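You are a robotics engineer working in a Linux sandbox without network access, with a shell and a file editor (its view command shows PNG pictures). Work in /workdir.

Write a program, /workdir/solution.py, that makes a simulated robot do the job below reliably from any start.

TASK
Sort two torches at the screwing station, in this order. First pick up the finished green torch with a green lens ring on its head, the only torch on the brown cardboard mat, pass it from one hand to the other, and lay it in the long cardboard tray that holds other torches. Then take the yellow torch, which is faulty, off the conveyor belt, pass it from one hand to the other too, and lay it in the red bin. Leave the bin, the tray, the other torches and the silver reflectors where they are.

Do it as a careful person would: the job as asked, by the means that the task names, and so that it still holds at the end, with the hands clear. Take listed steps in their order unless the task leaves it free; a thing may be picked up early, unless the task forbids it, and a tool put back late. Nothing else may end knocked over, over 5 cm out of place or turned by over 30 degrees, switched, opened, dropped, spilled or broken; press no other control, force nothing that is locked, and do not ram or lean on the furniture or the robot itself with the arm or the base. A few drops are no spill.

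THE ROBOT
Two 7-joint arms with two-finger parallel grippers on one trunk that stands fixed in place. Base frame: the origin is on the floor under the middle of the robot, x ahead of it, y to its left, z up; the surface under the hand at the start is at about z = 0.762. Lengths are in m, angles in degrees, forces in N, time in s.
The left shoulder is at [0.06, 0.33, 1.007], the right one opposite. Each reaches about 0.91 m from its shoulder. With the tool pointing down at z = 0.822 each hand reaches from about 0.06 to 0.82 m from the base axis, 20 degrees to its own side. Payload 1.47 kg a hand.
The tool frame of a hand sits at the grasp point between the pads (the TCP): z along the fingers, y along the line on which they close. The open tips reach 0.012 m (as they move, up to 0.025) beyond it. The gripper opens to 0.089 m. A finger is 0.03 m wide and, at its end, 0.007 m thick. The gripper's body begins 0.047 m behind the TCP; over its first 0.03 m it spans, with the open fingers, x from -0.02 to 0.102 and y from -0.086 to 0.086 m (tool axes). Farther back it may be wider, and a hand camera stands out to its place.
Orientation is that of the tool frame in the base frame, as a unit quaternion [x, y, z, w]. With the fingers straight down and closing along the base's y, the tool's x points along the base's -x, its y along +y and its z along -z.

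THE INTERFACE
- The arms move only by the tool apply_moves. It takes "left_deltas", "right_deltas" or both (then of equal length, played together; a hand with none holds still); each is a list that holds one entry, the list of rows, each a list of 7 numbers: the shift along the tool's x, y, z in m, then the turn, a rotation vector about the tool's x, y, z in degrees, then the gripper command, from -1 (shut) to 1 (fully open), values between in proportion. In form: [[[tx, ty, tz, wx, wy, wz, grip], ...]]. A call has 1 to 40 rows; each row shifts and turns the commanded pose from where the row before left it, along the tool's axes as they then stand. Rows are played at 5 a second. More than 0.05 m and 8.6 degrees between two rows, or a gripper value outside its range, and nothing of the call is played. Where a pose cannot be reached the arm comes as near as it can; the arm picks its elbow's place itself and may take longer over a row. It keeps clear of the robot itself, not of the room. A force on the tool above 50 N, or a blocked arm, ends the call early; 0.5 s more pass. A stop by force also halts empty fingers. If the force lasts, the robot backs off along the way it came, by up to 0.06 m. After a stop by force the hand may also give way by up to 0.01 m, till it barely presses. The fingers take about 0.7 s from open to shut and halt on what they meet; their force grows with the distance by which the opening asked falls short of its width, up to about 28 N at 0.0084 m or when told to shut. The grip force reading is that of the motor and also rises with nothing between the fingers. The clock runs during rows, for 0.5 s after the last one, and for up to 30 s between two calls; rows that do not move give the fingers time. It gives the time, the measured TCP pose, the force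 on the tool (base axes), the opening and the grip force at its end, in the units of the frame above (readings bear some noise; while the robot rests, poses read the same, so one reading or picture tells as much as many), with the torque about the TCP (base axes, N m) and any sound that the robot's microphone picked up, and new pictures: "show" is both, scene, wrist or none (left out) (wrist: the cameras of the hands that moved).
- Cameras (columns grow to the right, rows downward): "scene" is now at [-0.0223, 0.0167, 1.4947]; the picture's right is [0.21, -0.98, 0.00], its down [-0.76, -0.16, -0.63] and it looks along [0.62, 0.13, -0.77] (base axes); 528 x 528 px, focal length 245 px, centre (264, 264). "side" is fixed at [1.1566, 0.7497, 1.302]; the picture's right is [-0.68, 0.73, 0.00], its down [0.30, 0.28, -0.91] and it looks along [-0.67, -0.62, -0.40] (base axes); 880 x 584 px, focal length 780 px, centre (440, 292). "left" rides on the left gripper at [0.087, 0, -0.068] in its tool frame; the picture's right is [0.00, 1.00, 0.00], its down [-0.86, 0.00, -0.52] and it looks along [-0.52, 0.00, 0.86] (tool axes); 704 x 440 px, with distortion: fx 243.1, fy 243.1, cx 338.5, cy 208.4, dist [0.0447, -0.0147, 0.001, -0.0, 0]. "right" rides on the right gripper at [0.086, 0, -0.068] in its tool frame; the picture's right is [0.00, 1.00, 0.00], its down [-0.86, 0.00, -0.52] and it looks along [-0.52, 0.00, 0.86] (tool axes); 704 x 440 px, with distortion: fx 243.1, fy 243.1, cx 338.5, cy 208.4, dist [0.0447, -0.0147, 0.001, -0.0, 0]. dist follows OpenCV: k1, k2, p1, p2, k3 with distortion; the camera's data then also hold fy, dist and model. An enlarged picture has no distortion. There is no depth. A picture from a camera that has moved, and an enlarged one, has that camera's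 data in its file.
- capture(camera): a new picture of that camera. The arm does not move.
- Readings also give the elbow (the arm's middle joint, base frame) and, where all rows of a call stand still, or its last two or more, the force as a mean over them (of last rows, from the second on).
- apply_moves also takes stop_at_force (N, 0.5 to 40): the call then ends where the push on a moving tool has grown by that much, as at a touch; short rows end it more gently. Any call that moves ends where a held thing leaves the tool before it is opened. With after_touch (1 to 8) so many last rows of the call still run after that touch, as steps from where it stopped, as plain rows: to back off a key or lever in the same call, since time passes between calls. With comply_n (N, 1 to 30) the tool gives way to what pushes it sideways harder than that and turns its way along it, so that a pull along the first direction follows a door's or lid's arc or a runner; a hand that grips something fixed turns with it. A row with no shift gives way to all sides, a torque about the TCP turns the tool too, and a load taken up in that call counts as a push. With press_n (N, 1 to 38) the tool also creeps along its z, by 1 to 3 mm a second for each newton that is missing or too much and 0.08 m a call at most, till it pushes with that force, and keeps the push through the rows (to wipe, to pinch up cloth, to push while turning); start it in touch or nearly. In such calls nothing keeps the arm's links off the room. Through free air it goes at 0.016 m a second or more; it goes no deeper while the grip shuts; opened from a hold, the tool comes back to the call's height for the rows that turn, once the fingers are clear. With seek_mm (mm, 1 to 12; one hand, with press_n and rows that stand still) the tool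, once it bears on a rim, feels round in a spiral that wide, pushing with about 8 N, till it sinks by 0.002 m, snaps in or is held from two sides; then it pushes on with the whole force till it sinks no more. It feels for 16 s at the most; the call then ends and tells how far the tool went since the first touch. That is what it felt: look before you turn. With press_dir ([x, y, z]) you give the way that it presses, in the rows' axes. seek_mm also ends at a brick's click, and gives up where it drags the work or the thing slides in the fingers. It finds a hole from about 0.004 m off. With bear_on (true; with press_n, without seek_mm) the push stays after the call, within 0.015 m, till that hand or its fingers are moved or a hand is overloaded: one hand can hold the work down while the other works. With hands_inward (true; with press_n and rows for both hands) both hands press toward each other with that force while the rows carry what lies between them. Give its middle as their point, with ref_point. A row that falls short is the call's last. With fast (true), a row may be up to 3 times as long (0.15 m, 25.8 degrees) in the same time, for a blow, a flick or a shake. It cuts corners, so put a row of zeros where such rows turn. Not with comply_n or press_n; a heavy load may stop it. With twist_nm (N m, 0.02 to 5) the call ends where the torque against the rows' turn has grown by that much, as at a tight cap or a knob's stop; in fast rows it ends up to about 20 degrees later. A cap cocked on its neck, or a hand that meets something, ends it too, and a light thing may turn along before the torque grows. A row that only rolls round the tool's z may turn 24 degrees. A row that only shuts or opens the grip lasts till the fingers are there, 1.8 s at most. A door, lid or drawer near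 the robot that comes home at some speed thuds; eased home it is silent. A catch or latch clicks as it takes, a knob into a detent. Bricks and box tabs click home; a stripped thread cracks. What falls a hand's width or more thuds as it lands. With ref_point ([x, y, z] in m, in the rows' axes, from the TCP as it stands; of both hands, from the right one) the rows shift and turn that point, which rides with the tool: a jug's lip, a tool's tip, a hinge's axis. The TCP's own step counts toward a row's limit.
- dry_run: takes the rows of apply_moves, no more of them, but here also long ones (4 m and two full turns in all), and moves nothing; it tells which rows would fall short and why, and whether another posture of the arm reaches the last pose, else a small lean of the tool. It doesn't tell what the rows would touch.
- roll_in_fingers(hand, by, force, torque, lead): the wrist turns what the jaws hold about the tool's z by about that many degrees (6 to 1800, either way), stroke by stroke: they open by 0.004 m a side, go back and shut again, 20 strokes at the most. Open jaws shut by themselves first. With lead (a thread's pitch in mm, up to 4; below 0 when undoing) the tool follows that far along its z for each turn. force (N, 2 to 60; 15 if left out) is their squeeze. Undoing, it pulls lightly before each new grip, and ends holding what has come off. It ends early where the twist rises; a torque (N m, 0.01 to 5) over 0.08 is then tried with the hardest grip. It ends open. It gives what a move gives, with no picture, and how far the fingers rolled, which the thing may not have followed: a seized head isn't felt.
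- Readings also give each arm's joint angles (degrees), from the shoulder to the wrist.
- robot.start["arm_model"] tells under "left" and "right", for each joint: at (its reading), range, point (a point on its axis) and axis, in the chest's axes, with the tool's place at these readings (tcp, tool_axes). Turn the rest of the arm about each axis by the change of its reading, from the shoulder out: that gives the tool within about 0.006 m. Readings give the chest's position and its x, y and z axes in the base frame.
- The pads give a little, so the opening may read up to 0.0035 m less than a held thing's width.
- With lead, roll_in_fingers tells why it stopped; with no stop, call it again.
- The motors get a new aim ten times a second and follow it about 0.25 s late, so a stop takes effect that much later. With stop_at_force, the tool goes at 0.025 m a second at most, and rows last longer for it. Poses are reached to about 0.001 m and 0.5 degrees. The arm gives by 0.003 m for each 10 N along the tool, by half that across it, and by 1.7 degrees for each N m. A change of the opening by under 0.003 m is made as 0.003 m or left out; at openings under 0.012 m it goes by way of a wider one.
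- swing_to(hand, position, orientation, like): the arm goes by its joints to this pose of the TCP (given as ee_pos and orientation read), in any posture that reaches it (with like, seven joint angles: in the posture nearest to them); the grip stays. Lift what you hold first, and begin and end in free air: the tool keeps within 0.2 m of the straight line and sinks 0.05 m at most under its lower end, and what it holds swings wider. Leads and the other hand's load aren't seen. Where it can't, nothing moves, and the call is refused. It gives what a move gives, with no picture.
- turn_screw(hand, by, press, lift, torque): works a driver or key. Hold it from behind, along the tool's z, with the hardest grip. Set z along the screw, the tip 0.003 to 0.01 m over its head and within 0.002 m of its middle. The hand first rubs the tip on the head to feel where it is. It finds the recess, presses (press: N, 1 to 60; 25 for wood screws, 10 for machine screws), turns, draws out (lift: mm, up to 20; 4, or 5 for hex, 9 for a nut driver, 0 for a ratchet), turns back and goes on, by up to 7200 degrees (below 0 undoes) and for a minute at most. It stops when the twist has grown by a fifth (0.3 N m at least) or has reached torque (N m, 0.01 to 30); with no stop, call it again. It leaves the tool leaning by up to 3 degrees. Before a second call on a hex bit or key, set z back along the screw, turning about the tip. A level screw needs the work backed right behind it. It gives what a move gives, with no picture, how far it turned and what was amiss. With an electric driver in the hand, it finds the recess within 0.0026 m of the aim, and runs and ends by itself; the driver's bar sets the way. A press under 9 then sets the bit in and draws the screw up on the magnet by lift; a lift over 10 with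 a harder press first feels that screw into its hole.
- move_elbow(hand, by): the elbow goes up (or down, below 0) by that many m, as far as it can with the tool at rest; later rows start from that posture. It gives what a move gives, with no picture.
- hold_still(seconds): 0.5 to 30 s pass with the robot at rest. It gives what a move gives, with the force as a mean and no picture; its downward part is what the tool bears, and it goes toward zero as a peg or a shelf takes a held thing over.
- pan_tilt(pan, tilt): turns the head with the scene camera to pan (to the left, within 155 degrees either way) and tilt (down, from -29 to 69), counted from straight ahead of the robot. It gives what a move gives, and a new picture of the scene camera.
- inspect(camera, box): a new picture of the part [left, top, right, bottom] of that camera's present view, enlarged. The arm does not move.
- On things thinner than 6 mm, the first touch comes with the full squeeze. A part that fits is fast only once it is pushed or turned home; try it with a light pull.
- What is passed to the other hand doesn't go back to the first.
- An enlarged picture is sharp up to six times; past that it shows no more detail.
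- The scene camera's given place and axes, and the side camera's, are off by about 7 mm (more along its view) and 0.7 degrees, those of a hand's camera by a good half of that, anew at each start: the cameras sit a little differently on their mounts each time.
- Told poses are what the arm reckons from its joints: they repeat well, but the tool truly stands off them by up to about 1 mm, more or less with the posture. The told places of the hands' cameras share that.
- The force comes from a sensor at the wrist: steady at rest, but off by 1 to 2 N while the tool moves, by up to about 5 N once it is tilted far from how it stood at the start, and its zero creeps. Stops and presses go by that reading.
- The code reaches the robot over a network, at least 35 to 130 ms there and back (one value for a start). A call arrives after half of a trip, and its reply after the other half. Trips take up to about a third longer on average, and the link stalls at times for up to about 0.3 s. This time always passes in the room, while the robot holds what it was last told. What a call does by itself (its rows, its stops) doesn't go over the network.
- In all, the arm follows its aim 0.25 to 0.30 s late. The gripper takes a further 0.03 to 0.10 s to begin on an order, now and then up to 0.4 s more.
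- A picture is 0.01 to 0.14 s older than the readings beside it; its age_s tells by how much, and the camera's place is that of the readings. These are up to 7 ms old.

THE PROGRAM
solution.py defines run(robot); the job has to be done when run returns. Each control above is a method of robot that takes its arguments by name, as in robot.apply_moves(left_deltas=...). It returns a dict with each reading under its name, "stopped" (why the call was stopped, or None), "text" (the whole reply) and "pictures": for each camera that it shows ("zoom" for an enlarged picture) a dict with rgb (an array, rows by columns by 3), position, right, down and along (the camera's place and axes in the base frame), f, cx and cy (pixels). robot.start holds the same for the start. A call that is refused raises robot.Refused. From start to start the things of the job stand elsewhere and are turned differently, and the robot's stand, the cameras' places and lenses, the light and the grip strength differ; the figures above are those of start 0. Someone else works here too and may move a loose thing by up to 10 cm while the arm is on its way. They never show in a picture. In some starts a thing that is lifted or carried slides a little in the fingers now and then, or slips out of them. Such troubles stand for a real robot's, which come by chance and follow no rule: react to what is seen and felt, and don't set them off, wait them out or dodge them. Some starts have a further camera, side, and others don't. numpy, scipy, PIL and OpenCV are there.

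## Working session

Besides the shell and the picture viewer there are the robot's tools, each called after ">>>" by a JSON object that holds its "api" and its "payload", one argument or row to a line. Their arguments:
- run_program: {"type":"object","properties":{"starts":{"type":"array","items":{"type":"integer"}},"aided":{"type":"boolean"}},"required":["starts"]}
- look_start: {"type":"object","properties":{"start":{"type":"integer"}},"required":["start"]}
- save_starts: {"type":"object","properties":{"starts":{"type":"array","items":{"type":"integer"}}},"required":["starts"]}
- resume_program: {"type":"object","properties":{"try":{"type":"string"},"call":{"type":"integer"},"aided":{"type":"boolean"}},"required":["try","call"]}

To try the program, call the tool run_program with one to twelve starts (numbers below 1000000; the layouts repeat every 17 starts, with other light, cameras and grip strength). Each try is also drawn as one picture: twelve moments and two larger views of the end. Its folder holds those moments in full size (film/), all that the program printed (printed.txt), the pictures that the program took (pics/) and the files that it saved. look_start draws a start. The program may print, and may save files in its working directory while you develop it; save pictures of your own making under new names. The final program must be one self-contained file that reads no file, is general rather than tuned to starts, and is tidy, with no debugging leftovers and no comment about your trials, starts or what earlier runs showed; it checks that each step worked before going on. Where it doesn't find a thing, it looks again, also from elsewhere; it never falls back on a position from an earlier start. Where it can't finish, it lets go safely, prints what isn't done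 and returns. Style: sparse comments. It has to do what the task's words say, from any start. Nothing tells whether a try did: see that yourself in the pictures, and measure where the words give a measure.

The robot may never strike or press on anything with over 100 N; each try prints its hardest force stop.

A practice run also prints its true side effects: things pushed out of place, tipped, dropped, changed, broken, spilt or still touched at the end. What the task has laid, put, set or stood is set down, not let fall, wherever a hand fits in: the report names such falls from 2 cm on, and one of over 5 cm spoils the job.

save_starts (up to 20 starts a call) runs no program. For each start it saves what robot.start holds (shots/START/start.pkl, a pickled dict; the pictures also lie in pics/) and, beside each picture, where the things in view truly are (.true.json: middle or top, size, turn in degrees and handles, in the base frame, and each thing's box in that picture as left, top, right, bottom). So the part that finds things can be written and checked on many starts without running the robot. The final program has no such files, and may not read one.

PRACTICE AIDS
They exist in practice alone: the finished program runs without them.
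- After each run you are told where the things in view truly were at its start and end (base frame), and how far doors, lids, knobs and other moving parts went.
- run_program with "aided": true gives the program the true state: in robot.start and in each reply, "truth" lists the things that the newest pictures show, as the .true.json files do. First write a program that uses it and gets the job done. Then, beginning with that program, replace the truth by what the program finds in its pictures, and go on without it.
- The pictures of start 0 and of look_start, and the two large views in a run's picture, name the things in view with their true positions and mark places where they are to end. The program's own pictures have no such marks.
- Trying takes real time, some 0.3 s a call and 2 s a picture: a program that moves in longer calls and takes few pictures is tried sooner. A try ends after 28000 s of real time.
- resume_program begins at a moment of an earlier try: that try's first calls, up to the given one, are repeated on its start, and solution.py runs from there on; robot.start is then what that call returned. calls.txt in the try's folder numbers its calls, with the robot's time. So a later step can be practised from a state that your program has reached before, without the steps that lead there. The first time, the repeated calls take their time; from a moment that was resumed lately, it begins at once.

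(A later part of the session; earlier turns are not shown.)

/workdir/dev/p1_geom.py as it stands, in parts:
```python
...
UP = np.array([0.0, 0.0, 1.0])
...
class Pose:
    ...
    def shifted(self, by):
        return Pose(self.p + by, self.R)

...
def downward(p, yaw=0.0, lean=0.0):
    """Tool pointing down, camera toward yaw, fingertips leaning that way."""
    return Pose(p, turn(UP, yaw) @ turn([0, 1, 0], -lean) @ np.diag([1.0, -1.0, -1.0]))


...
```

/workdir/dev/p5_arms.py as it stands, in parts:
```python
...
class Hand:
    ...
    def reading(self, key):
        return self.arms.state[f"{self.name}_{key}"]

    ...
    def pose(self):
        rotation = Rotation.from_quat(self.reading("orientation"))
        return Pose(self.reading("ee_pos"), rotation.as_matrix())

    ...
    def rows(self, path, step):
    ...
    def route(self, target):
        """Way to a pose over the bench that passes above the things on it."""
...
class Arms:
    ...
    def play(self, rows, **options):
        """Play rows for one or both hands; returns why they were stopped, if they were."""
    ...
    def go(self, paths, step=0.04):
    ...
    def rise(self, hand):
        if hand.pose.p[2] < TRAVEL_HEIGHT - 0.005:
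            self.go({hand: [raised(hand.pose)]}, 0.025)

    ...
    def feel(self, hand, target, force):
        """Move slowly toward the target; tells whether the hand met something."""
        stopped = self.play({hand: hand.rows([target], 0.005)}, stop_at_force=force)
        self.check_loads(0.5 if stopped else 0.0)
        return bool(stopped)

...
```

View /workdir/v/m.png

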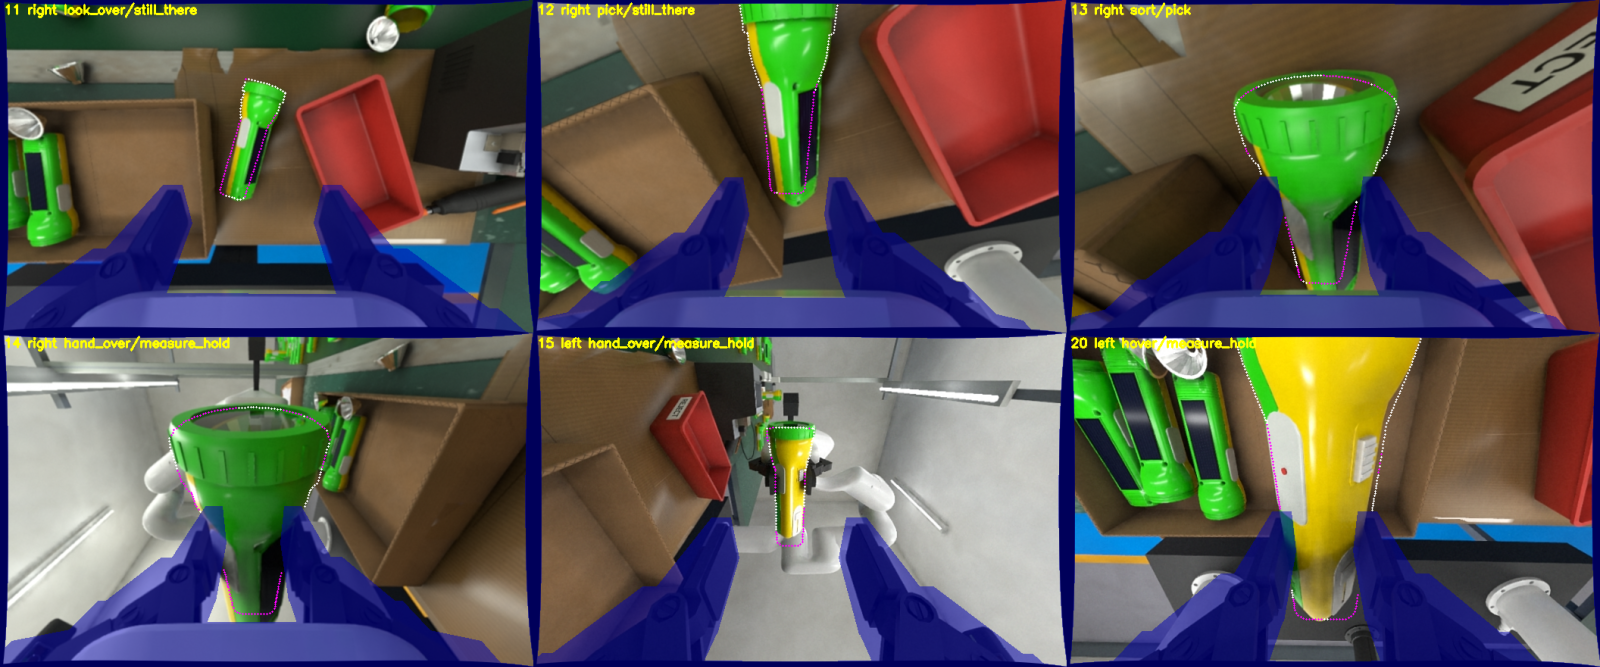

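```bash
cd /workdir; sed -n '/FAULT/,$p' runs/009_start3/log.txt | cut -c1-150 | head -30; echo ....; sed -n '/FAULT.*yellow/,$p' runs/009_start3/log.txt | grep -v POSTURE | cut -c1-150 | head -48; echo; echo ==5;  sed -n '/FAULT.*yellow/,$p' runs/009_start5/log.txt | cut -c1-170 | head -40
```

```text
  FAULT drop {'kind': 'drop', 'torch': 'green', 'stack': ('hand_over', 'go'), 'frac': 0.9, 'nth': -1, 'no': (), 'done': True} right [ 0.441 -0.091  0.
#23 t=27.4 1 r [ 0.441 -0.091  0.99 ] [ 38   8 -40 140  91  95 -56] w 0.0664 F [-1.9, -0.2, -0.3] 
#24 t=28.9 1 r [ 0.441 -0.091  0.99 ] [ 38   8 -40 140  91  95 -56] w 0.0 F [-2.0, -0.2, -0.2] 
#25 t=30.5 hold_still l [0.502 0.017 0.991] [ 15  19  -7 122  94  90 -51] w 0.07 F [-1.3, 5.1, 0.7] 
#25 t=30.5 hold_still r [ 0.441 -0.091  0.99 ] [ 38   8 -40 140  91  95 -56] w 0.0 F [-1.9, -0.1, -0.3] 
#26 t=34.3 15 l [0.42 0.22 1.06] [  3 -30  13 133   4  65  14] w 0.07 F [0.2, 0.0, 0.1] 
#26 t=34.3 15 r [ 0.42  -0.22   1.062] [ 15 -30   4 132  -3  66  19] w 0.0 F [0.0, -0.2, -0.4] 
#27 t=36.9 7 r [ 0.425 -0.081  0.97 ] [ 16 -18  23 140 -10  40  45] w 0.0888 F [0.2, 0.3, -0.4] 
#28 pic 13 right look_over/still_there
    find green torch False [ 0.486 -0.081  0.785] yaw -5 err [  3.   7. -64.] 85.4 share (np.float64(0.14953271028037382), 107)
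    follow green torch False [ 0.486 -0.081  0.785] yaw -5 err [  3.   7. -64.] 85.4 share (np.float64(0.14953271028037382), 107)
#29 pic 14 scene look_over/still_there/locate
    find green torch True [0.794 0.256 0.786] yaw -10 err [311. 344. -63.] 80.5 share (np.float64(0.5), 30)
#30 t=42.5 9 l [0.419 0.496 1.06 ] [ -7 -26 -17 129  -3  65 -22] w 0.07 F [0.3, 0.1, 0.1] 
#31 t=45.5 11 r [0.544 0.256 0.97 ] [ 46  47  25  66 -73  63  93] w 0.0888 F [0.2, 0.2, -1.0] 
#32 pic 15 right look_over/still_there
    find green torch True [0.758 0.257 0.781] yaw -23 err [275. 345. -68.] 67.3 share (np.float64(0.8860759493670886), 79)
    follow green torch True [0.758 0.257 0.781] yaw -23 err [275. 345. -68.] 67.3 share (np.float64(0.8860759493670886), 79)
#33 t=50.0 15 r [ 0.421 -0.22   1.061] [ 12 -29   5 132  -1  66  17] w 0.0888 F [0.1, 0.1, -0.4] 
#34 t=53.3 12 l [0.699 0.257 0.969] [  8  19  -1 100  -4  40  10] w 0.0888 F [0.2, 0.7, -0.2] 
#35 pic 16 left look_over/still_there
    follow green torch True [0.758 0.255 0.774] yaw -25 err [275. 343. -75.] 65.0 share (np.float64(0.9811320754716981), 106)
#36 t=56.6 9 l [0.717 0.274 0.859] [  2  44   4  72  -3  64 -19] w 0.06 F [0.0, 0.1, 0.4] 
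#37 pic 17 left pick/still_there
    follow green torch True [0.758 0.255 0.782] yaw -25 err [275. 343. -67.] 64.9 share (np.float64(0.972027972027972), 143)
#38 t=57.6 1 l [0.718 0.275 0.851] [  2  45   4  71  -3  64 -19] w 0.06 F [0.2, 0.0, 0.4] 
#39 t=60.5 13 l [0.718 0.273 0.813] [  3  47   3  74  -3  59 -18] w 0.06 F [-0.9, -0.5, 1.3] stopped in row 11 (left hand): the force on the tool chan
#40 t=61.5 hold_still l [0.718 0.273 0.813] [  3  47   4  74  -3  59 -18] w 0.06 F [0.2, -1.1, 1.3] 
#40 t=61.5 hold_still r [ 0.421 -0.22   1.062] [ 12 -29   5 132  -1  66  17] w 0.0888 F [0.2, 0.3, -0.1] 
#41 t=63.4 6 l [0.717 0.275 0.949] [  2  42   4  61  -3  78 -19] w 0.06 F [0.4, 0.1, -0.3] 
....
  FAULT drop {'kind': 'drop', 'torch': 'yellow', 'stack': ('hand_over', 'go'), 'frac': 0.9, 'nth': -1, 'no': (), 'done': True} left [ 0.44  -0.089  0.
#106 t=163.8 1 l [ 0.44  -0.091  0.99 ] [-14  12  46 135 119  62 -64] w 0.0668 F [-1.3, 5.2, 0.7] 
#107 t=165.0 1 l [ 0.44  -0.091  0.99 ] [-14  12  46 135 119  62 -64] w 0.0 F [-1.3, 5.1, 0.6] 
#108 t=166.6 hold_still l [ 0.44  -0.091  0.99 ] [-14  12  46 135 119  62 -64] w 0.0 F [-1.2, 5.1, 0.6] 
#108 t=166.6 hold_still r [ 0.477 -0.212  0.989] [ 84 -55 -94 139  47  52 -38] w 0.0696 F [-1.3, 0.0, -0.3] 
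#109 t=170.4 15 l [0.419 0.221 1.06 ] [-41 -45  43 131  31  74 -10] w 0.0 F [0.1, 0.2, -0.1] 
#109 t=170.4 15 r [ 0.421 -0.22   1.061] [ 29 -29  -8 132  -9  66  25] w 0.0696 F [0.4, 0.0, 0.2] 
#110 t=172.3 6 r [ 0.419 -0.355  1.06 ] [ 23 -36 -21 135 -14  68   9] w 0.0696 F [0.5, 0.3, 0.0] 
#111 t=175.7 11 l [ 0.424 -0.114  0.969] [-56 -54  90 105  46  61  25] w 0.0888 F [-0.2, 0.2, 0.0] 
#112 pic 40 left look_over/still_there
    find yellow torch False [ 0.485 -0.114  0.785] yaw -8 err [-165.   67.    2.] 3.7 share (np.float64(0.0), 107)
    follow yellow torch False [ 0.485 -0.114  0.785] yaw -8 err [-165.   67.    2.] 3.7 share (np.float64(0.0), 107)
#113 pic 41 scene look_over/still_there/locate
    find yellow torch True [0.474 0.169 0.785] yaw -81 err [-176.  350.    2.] -69.1 share (np.float64(0.5161290322580645), 31)
#114 t=181.3 10 l [0.414 0.17  0.97 ] [-32 -52  55 148  45  52  -7] w 0.0888 F [0.0, 0.4, 0.0] 
#115 pic 42 left look_over/still_there
    find yellow torch False [0.474 0.169 0.785] yaw -81 err [-176.  350.    2.] -69.1 share (np.float64(0.08571428571428572), 105)
    follow yellow torch False [0.474 0.169 0.785] yaw -81 err [-176.  350.    2.] -69.1 share (np.float64(0.08571428571428572), 105)
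#116 pic 43 scene look_over/still_there/locate
    find yellow torch True [ 0.623 -0.177  0.814] yaw 166 err [-27.   4.  31.] -1.8 share (np.float64(0.95), 20)
#117 t=185.4 4 r [ 0.42  -0.418  1.06 ] [ 21 -36 -28 133 -16  68   0] w 0.0696 F [0.6, 0.4, 0.0] 
#118 t=188.5 12 l [ 0.563 -0.176  0.969] [-95 -60 108  64  45  69  29] w 0.0888 F [-0.1, 0.5, -0.1] 
#119 pic 44 left look_over/still_there
    follow yellow torch True [ 0.649 -0.18   0.791] yaw 168 err [-1.  1.  8.] -0.2 share (np.float64(0.9351851851851852), 108)
#120 t=191.2 8 l [ 0.685 -0.188  0.862] [-106  -76  116   58   55   37   15] w 0.06 F [-0.1, 1.4, -0.1] 
#121 pic 45 left pick/still_there
    follow yellow torch True [ 0.651 -0.181  0.784] yaw 168 err [1. 0. 1.] -0.1 share (np.float64(0.9453125), 128)
#122 t=192.2 1 l [ 0.686 -0.189  0.854] [-107  -77  116   58   55   37   15] w 0.06 F [0.0, 1.4, 0.0] 
#123 t=195.3 13 l [ 0.691 -0.197  0.832] [-108  -81  116   56   56   33   17] w 0.06 F [0.5, 2.0, -0.3] stopped in row 13 (left hand): the arm was blo
#124 t=196.4 hold_still l [ 0.691 -0.197  0.832] [-108  -81  116   56   56   33   17] w 0.06 F [0.0, 1.6, -0.1] 
#124 t=196.4 hold_still r [ 0.42  -0.417  1.06 ] [ 21 -36 -28 133 -16  68   0] w 0.0696 F [0.3, 0.4, 0.2] 
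#125 t=198.3 5 l [ 0.691 -0.196  0.948] [-108  -72  112   53   52   44   17] w 0.06 F [-0.3, 1.3, -0.1] 
#126 t=199.9 5 l [ 0.591 -0.181  0.971] [-103  -64  109   52   47   73   30] w 0.0888 F [-0.3, 0.3, 0.1] 
#127 pic 46 left look_over/still_there
    follow yellow torch True [ 0.651 -0.18   0.785] yaw 168 err [1. 1. 2.] -0.1 share (np.float64(0.9519230769230769), 104)
#128 t=202.7 8 l [ 0.7   -0.19   0.862] [-107  -80  114   57   57   32   16] w 0.06 F [-0.4, 1.5, -0.2] 
#129 pic 47 left pick/still_there
    follow yellow torch True [ 0.65  -0.181  0.783] yaw 168 err [0. 0. 0.] 0.0 share (np.float64(0.9363636363636364), 110)
#130 t=203.6 1 l [ 0.701 -0.192  0.852] [-108  -81  114   56   57   32   17] w 0.06 F [-0.2, 1.5, 0.0] 
#131 t=206.6 12 l [ 0.704 -0.202  0.862] [-108  -82  113   54   57   30   17] w 0.06 F [-0.2, 1.5, -0.2] stopped in row 8 (left hand): the arm was blo
#132 t=207.7 hold_still l [ 0.704 -0.202  0.862] [-108  -82  113   54   57   30   18] w 0.06 F [-0.1, 1.6, -0.2] 
#132 t=207.7 hold_still r [ 0.421 -0.417  1.06 ] [ 21 -36 -28 133 -16  68   0] w 0.0696 F [0.3, 0.5, -0.1] 
#133 t=209.1 4 l [ 0.704 -0.202  0.95 ] [-108  -75  110   53   54   38   17] w 0.06 F [-0.2, 1.2, -0.2] 
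#134 t=211.4 6 l [ 0.59  -0.181  0.971] [-102  -64  108   53   48   73   29] w 0.0888 F [-0.2, 0.6, -0.4] 
#135 pic 48 left look_over/still_there
    follow yellow torch True [ 0.651 -0.18   0.786] yaw 168 err [1. 1. 3.] -0.1 share (np.float64(0.9423076923076923), 104)
#136 t=214.1 7 l [ 0.673 -0.184  0.862] [-106  -76  114   58   57   45   13] w 0.06 F [-0.3, 1.1, -0.2] 
#137 pic 49 left pick/still_there

==5
  FAULT drop {'kind': 'drop', 'torch': 'yellow', 'stack': ('hover', 'travel'), 'frac': 0.7, 'nth': -1, 'no': (), 'done': True} right [ 0.507 -0.077  0.989]
#78 t=108.8 1 r [ 0.45  -0.158  0.964] [ 11 -17   2 141  38  48  -9] w 0.0672 F [0.2, -0.1, 0.4] 
#79 t=110.2 1 r [ 0.449 -0.158  0.964] [ 11 -17   2 141  38  48  -9] w 0.0 F [0.2, 0.0, 0.3] 
#80 t=111.8 hold_still l [0.42  0.22  1.061] [ -3 -31  18 132   7  66  11] w 0.0701 F [0.2, 0.2, 0.0] 
#80 t=111.8 hold_still r [ 0.449 -0.158  0.964] [ 11 -17   2 141  38  48  -9] w 0.0 F [0.3, -0.4, 0.2] 
#81 t=113.6 6 l [0.42 0.22 1.06] [ -3 -31  18 132   7  66  11] w 0.0701 F [0.2, 0.2, 0.0] 
#81 t=113.6 6 r [ 0.42  -0.221  1.06 ] [  2 -30  14 132   4  66  13] w 0.0 F [0.1, -0.5, 0.0] 
#82 t=116.2 5 r [ 0.382 -0.15   0.97 ] [  6 -37  27 153   7  42  27] w 0.0888 F [0.0, -0.4, 0.4] 
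#83 pic 31 right look_over/still_there
    find yellow torch True [0.493 0.022 0.787] yaw 1 err [-0. -0.  0.] 9.5 share (np.float64(0.7478991596638656), 119)
    follow yellow torch True [0.493 0.022 0.787] yaw 1 err [-0. -0.  0.] 9.5 share (np.float64(0.7478991596638656), 119)
#84 t=119.0 7 r [0.433 0.022 0.971] [ -9  -3  57 124 -20  44  61] w 0.0888 F [-0.3, -0.1, 0.4] 
#85 pic 32 right look_over/still_there
    follow yellow torch True [0.493 0.02  0.785] yaw 0 err [ 0. -2. -2.] 8.1 share (np.float64(0.970873786407767), 103)
#86 t=121.4 7 r [0.501 0.02  0.867] [ -2  33  49 102 -29  59  57] w 0.0595 F [0.4, -0.5, 0.1] 
#87 pic 33 right pick/still_there
    follow yellow torch True [0.492 0.019 0.784] yaw 0 err [-1. -3. -3.] 8.2 share (np.float64(0.987012987012987), 154)
#88 t=122.3 1 r [0.5   0.019 0.857] [ -2  34  48 102 -30  57  57] w 0.0595 F [0.5, -0.6, 0.0] 
#89 t=123.7 13 r [0.501 0.019 0.851] [ -2  34  48 103 -30  56  57] w 0.0595 F [0.1, -1.3, 2.0] stopped in row 4 (right hand): the force on the tool changed by as much as 
#90 t=124.7 hold_still l [0.42  0.221 1.06 ] [ -3 -31  18 132   7  66  11] w 0.0701 F [0.1, 0.1, -0.2] 
#90 t=124.7 hold_still r [0.501 0.019 0.851] [ -2  34  48 102 -29  57  58] w 0.06 F [0.1, -1.1, 2.6] 
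#91 t=126.2 4 r [0.5   0.019 0.949] [ -4  27  51  95 -22  69  53] w 0.0595 F [0.2, -0.4, 0.0] 
#92 t=128.2 5 r [0.432 0.02  0.97 ] [ -8  -3  56 124 -20  45  61] w 0.0888 F [-0.1, -0.3, 0.4] 
#93 pic 34 right look_over/still_there
    follow yellow torch True [0.494 0.02  0.785] yaw 0 err [ 1. -2. -2.] 8.2 share (np.float64(0.9901960784313726), 102)
#94 t=130.7 7 r [0.478 0.02  0.867] [ -3  30  50 106 -27  56  58] w 0.0595 F [0.3, -0.7, -0.1] 
#95 pic 35 right pick/still_there
    follow yellow torch True [0.493 0.019 0.785] yaw 0 err [-0. -3. -2.] 8.0 share (np.float64(0.9382022471910112), 178)
#96 t=131.6 1 r [0.478 0.019 0.857] [ -3  30  49 107 -28  55  58] w 0.0595 F [0.3, -0.2, -0.1] 
#97 t=132.9 13 r [0.479 0.019 0.851] [ -4  31  50 107 -29  54  59] w 0.06 F [-0.3, -1.4, 2.2] stopped in row 4 (right hand): the force on the tool changed by as much as w
#98 t=134.0 hold_still l [0.42  0.221 1.06 ] [ -3 -31  18 132   7  66  11] w 0.0701 F [0.4, 0.2, 0.0] 
#98 t=134.0 hold_still r [0.479 0.018 0.851] [ -4  31  50 108 -29  54  59] w 0.0595 F [-0.1, -0.8, 1.8] 
#99 t=135.4 4 r [0.478 0.019 0.949] [ -6  23  54 101 -20  66  54] w 0.0595 F [0.5, -0.8, -0.1] 
#100 t=137.2 5 r [0.433 0.02  0.97 ] [-10  -3  58 123 -20  45  60] w 0.0888 F [-0.6, -0.5, -0.1] 
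#101 pic 36 right look_over/still_there
    follow yellow torch True [0.494 0.02  0.785] yaw 0 err [ 1. -2. -2.] 8.1 share (np.float64(0.9803921568627451), 102)
#102 t=139.7 7 r [0.454 0.02  0.867] [ -5  26  52 111 -25  55  59] w 0.0595 F [0.2, -0.2, 0.3] 
#103 pic 37 right pick/still_there
    follow yellow torch True [0.497 0.018 0.789] yaw -1 err [ 4. -4.  2.] 7.4 share (np.float64(0.7655172413793103), 145)
#104 t=140.7 1 r [0.456 0.018 0.858] [ -4  27  51 111 -26  54  60] w 0.0595 F [0.1, -0.7, -0.1] 
```

View /workdir/runs/009_start3/film.png

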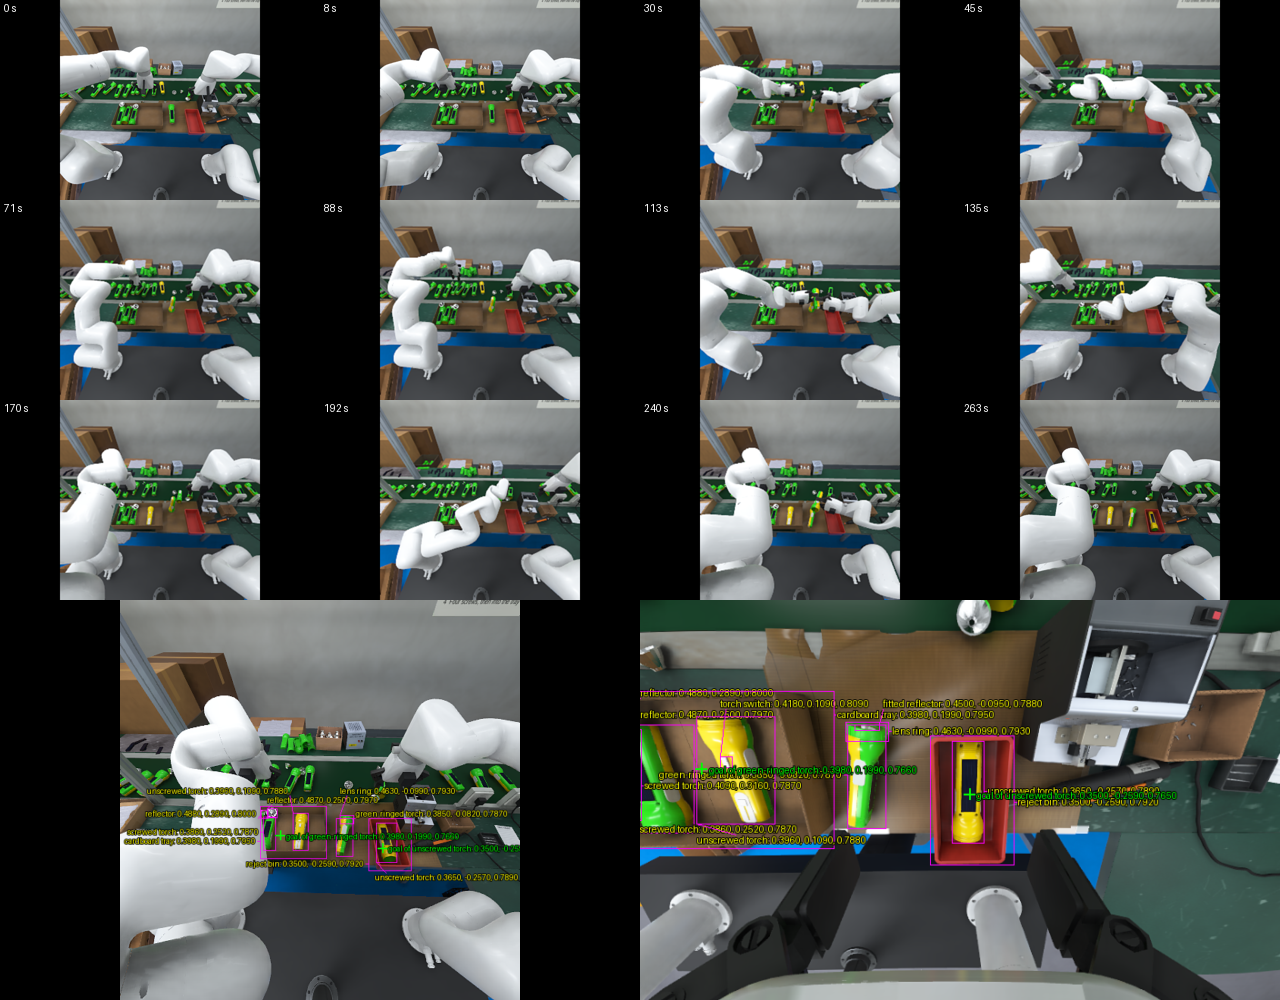

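```bash
cd /workdir; for d in runs/00[3-8]_*; do [ -f $d/log.txt ] || continue; echo "$(basename $d) $(grep -E '(follow|find) (green|yellow)' $d/log.txt | awk '{ $1=$1; print }' | sed -E 's/.*(green|yellow) torch (True|False) \[ ?([-0-9.]+) +([-0-9.]+) .*yaw ([-0-9]+).*/\1 \3 \4 \5/' | sed -n '3p;7p' | tr '\n' '|') $(grep -E ' hold ' $d/log.txt | sed -E 's/.*hold [a-z]+ \[ *([-0-9.]+) +([-0-9.]+) +([-0-9.]+).*/\1 \2 \3/' | awk '{printf "%d,%d,%d ", $1,$2,$3}')"; done
```

```text
005_start16 green 0.423 -0.034 -0|yellow 0.776 0.057 7| 0,0,0 0,0,0 0,0,0 0,0,0 0,0,0 0,0,0 0,0,0 0,0,0 0,0,0 0,0,0 
005_start7 green 0.423 -0.035 0|yellow 0.777 0.057 6| 0,0,0 0,0,0 0,0,0 0,0,0 0,0,0 0,0,0 0,0,0 0,0,0 0,0,0 0,0,0 
005_start8 green 0.373 -0.034 0|yellow 0.727 0.057 7| 0,0,0 0,0,0 0,0,0 0,0,0 0,0,0 0,0,0 0,0,0 0,0,0 0,0,0 0,0,0 
006_start1009 green 0.421 -0.034 0|yellow 0.776 0.056 7| 0,0,0 0,0,0 0,0,0 0,0,0 0,0,0 0,0,0 0,0,0 0,0,0 0,0,0 0,0,0 
006_start2030 green 0.424 -0.035 0|yellow 0.779 0.056 6| 0,0,0 0,0,0 0,0,0 0,0,0 0,0,0 0,0,0 0,0,0 0,0,0 0,0,0 0,0,0 
006_start3051 green 0.372 -0.034 0|yellow 0.727 0.056 6| 0,0,0 0,0,0 0,0,0 0,0,0 0,0,0 0,0,0 0,0,0 0,0,0 0,0,0 0,0,0 
006_start4072 green 0.472 -0.035 -0|yellow 0.826 0.057 7| 0,0,0 0,0,0 0,0,0 0,0,0 0,0,0 0,0,0 0,0,0 0,0,0 0,0,0 0,0,0 0,0,0 0,0,0 
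006_start5093 green 0.423 -0.035 0|yellow 0.777 0.057 7| 0,0,0 0,0,0 0,0,0 0,0,0 0,0,0 0,0,0 0,0,0 0,0,0 0,0,0 0,0,0 
006_start6114 green 0.422 -0.035 -0|yellow 0.775 0.056 7| 0,0,0 0,0,0 0,0,0 0,0,0 0,0,0 0,0,0 0,0,0 0,0,0 0,0,0 0,0,0 
006_start7135 green 0.422 -0.034 -0|yellow 0.776 0.056 7| 0,0,0 0,0,0 0,0,0 0,0,0 0,0,0 0,0,0 0,0,0 0,0,0 0,0,0 0,0,0 
006_start8156 green 0.373 -0.035 -0|yellow 0.727 0.056 7| 0,0,0 0,0,0 0,0,0 0,0,0 0,0,0 0,0,0 0,0,0 0,0,0 0,0,0 0,0,0 0,0,0 0,0,0 
007_start1 green 0.424 -0.084 -0|yellow 0.776 0.007 7| -44,12,-5 -44,13,-5 6,12,-1 6,13,-1 -44,16,15 -43,17,15 8,14,-1 8,14,-1 
007_start10 green 0.423 -0.035 -0|yellow 0.775 0.057 7| -45,12,-1 -44,12,0 5,11,0 5,11,0 -45,14,11 -45,14,11 7,14,0 8,14,0 
007_start16 green 0.423 -0.034 -0|yellow 0.776 0.058 7| -48,10,0 -46,11,-1 8,11,-1 9,11,-1 -45,15,13 -45,15,13 7,14,0 7,14,-1 
007_start9 green 0.473 -0.035 0|yellow 0.826 0.057 7| -45,14,-6 -47,16,-7 9,14,-3 9,15,-3 -43,19,21 -42,19,20 9,17,0 9,17,0 
008_start123456 green 0.423 -0.086 -0|yellow 0.776 0.006 7| -45,9,2 -44,11,1 7,13,0 8,14,0 -44,16,16 -43,17,15 8,14,-1 9,15,-1 
008_start20011 green 0.421 -0.085 -0|yellow 0.776 0.006 7| -46,11,1 -45,11,1 9,16,-1 9,16,-1 -42,19,15 -42,19,14 8,15,-2 8,16,-2 
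008_start31415 green 0.422 -0.035 0|yellow 0.776 0.056 7| -47,9,-1 -45,10,-1 7,15,-4 8,15,-4 -47,11,15 -46,11,15 7,15,-4 7,16,-4 
008_start44444 green 0.421 -0.035 0|yellow 0.777 0.056 7| -45,13,-4 -45,13,-4 7,13,-4 8,14,-4 -44,16,11 -41,17,10 9,15,0 9,16,0 
008_start57001 green 0.471 -0.035 0|yellow 0.826 0.056 6| -49,10,3 -46,11,2 7,15,-1 7,15,-1 -41,20,20 -40,20,19 7,16,-2 7,16,-2 
008_start68213 green 0.473 -0.035 0|yellow 0.826 0.057 6| -46,13,-5 -46,14,-6 9,14,-2 9,14,-2 -44,18,21 -41,19,20 7,17,-1 7,17,-1 
008_start79999 green 0.473 -0.085 -0|yellow 0.827 0.006 6| -45,11,-4 -44,11,-5 7,12,-2 7,12,-2 -38,22,30 -38,21,30 8,13,-5 8,14,-5 
008_start90210 green 0.373 -0.034 -0|yellow 0.728 0.055 6| -46,11,-5 -45,12,-5 8,13,-5 8,14,-5 -44,13,0 -43,14,0 7,15,-1 8,15,-1 
```

```bash
cd /workdir/dev; sed -n 82,86p ../runs/009_start5/calls.txt | cut -c1-160; cat p1_geom.py > /tmp/e.py; cat p2_vision.py p5_arms.py >> /tmp/e.py; cat >> /tmp/e.py <<'P'

def run(robot):
    print(list(robot.start.keys())[:40])
    robot.start.setdefault("arm_model", {h: {"point": [[0,0,0],[0.06,0.33*s,0]]} for h,s in (("left",1),("right",-1))})
    arms = Arms(robot); h = arms.right
    def T():
        r = robot.capture(camera='right')
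        print([ (x['centre'], x['yaw']) for x in r['truth'] if x['name']=='unscrewed torch'][:1], h.pose.p.round(4), h.reading('contact_force'))
    T()
    top = downward([0.493-0.015, 0.02, 0.787], 0)
    h.opening = 0.0
    arms.go({h: h.route(top.shifted(UP*0.09))})
    print(arms.feel(h, top.shifted(UP*0.02), 5)); T()
    print(arms.play({h: h.rows([h.pose.shifted([0,-0.035,0])], 0.005)}, press_n=6)); T()
    arms.rise(h); T()
P
cp /tmp/e.py ../solution.py
```

```text
82 116.2 s apply_moves
83 116.3 s capture
84 119.0 s apply_moves
85 119.0 s capture
86 121.4 s apply_moves
```

>>> {"api": "resume_program", "payload": {
  "try": "009_start5",
  "call": 84,
  "aided": true
}}

```text
start 5: the program ran to its end; ended at 129 s after 9 calls; force stops 0; side effects: belt torch was dropped, not set down; unscrewed torch was let fall 16 cm into its place; picture: runs/010_start5/film.png
truly, at the start (base frame, m): green-ringed torch middle [0.474, -0.035, 0.785], turned -90.0 degrees; cardboard tray top [0.448, 0.249, 0.766], turned -89.0 degrees; unscrewed torch middle [0.827, 0.056, 0.781], turned -83.0 degrees; red reject bin top [0.412, -0.2, 0.765], turned 91.0 degrees; cardboard tray middle [0.448, 0.249, 0.795], turned -89.0 degrees; screwed torch middle [0.436, 0.302, 0.787], turned 92.0 degrees; reflector middle [0.538, 0.3, 0.796], turned 17.0 degrees; reflector middle [0.538, 0.339, 0.8], turned -32.0 degrees; screwed torch middle [0.459, 0.366, 0.787], turned 92.0 degrees; reflector middle [0.61, 0.254, 0.773], turned 50.0 degrees; reject bin middle [0.412, -0.2, 0.792], turned 91.0 degrees; reflector middle [0.538, 0.421, 0.823], turned -15.0 degrees; screwed torch middle [0.442, 0.416, 0.787], turned -89.0 degrees; fitted reflector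 middle [0.541, -0.035, 0.788], turned -90.0 degrees; lens ring middle [0.554, -0.035, 0.793], turned -90.0 degrees; screwdriver bit middle [0.393, -0.315, 0.781], turned to -0.0 degrees (shut 0.0, open 360.0)
truly, at the end (base frame, m): green-ringed torch middle [0.455, 0.161, 0.789], turned -89.0 degrees; cardboard tray top [0.448, 0.249, 0.766], turned -88.0 degrees; unscrewed torch middle [0.492, -0.007, 0.785], turned 85.0 degrees; red reject bin top [0.412, -0.2, 0.765], turned 91.0 degrees; torch switch middle [0.514, -0.009, 0.805], slid to 0.0 (shut 0.0, open 0.005); torch plug slider middle [0.429, -0.001, 0.791], slid to 0.0 (shut 0.0, open 0.016); lens ring middle [0.535, 0.162, 0.796], turned -89.0 degrees; fitted reflector middle [0.522, 0.164, 0.792], turned -92.0 degrees; reject bin middle [0.412, -0.2, 0.792], turned 91.0 degrees; cardboard tray middle [0.448, 0.249, 0.795], turned -88.0 degrees; screwed torch middle [0.436, 0.302, 0.787], turned 92.0 degrees; reflector middle [0.537, 0.3, 0.796], turned 18.0 degrees; reflector middle [0.538, 0.339, 0.799], turned -32.0 degrees; screwed torch middle [0.459, 0.366, 0.787], turned 92.0 degrees; reflector middle [0.663, -0.208, 0.771], turned -68.0 degrees; reflector middle [0.538, 0.422, 0.822], turned -16.0 degrees
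truly, parts that move: screwdriver bit turns from 0 (shut) to 360 (open) degrees: -0 at the start, -0 to -0 on the way, -0 at the end; feeder power switch turns from -12 (shut) to 12 (open) degrees: 12 at the start, 12 to 12 on the way, 12 at the end; screwdriver lever turns from 0 (shut) to 4 (open) degrees: -0 at the start, -0 to -0 on the way, -0 at the end; torch plug slider slides from 0 (shut) to 16 (open) mm: 0 at the start, 0 to 0 on the way, 0 at the end; torch switch slides from 0 (shut) to 5 (open) mm: 0 at the start, 0 to 0 on the way, 0 at the end
['stopped', 'text', 'time', 'left_ee_pos', 'left_orientation', 'left_contact_force', 'left_wrist_torque', 'left_grip_width', 'left_gripper_force', 'left_joint angles', 'left_elbow', 'right_ee_pos', 'right_orientation', 'right_contact_force', 'right_wrist_torque', 'right_grip_width', 'right_gripper_force', 'right_joint angles', 'right_elbow', "right joints allow a turn about the tool's z of", 'chest position', 'chest axes', 'head pan, tilt', 'truth', 'pictures', 'arm_model']
[([0.493, 0.022, 0.787], 82.0)] [0.4328 0.022  0.9705] [-0.3, -0.1, 0.4]
True
[([0.493, 0.022, 0.787], 82.0)] [0.4788 0.0188 0.8339] [0.2, -0.3, 0.8]
None
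[([0.493, 0.003, 0.786], 85.0)] [ 0.479  -0.0158  0.8289] [0.4, -0.4, 0.1]
[([0.492, -0.007, 0.785], 85.0)] [ 0.4785 -0.0155  0.9498] [0.6, -0.4, 0.0]
```

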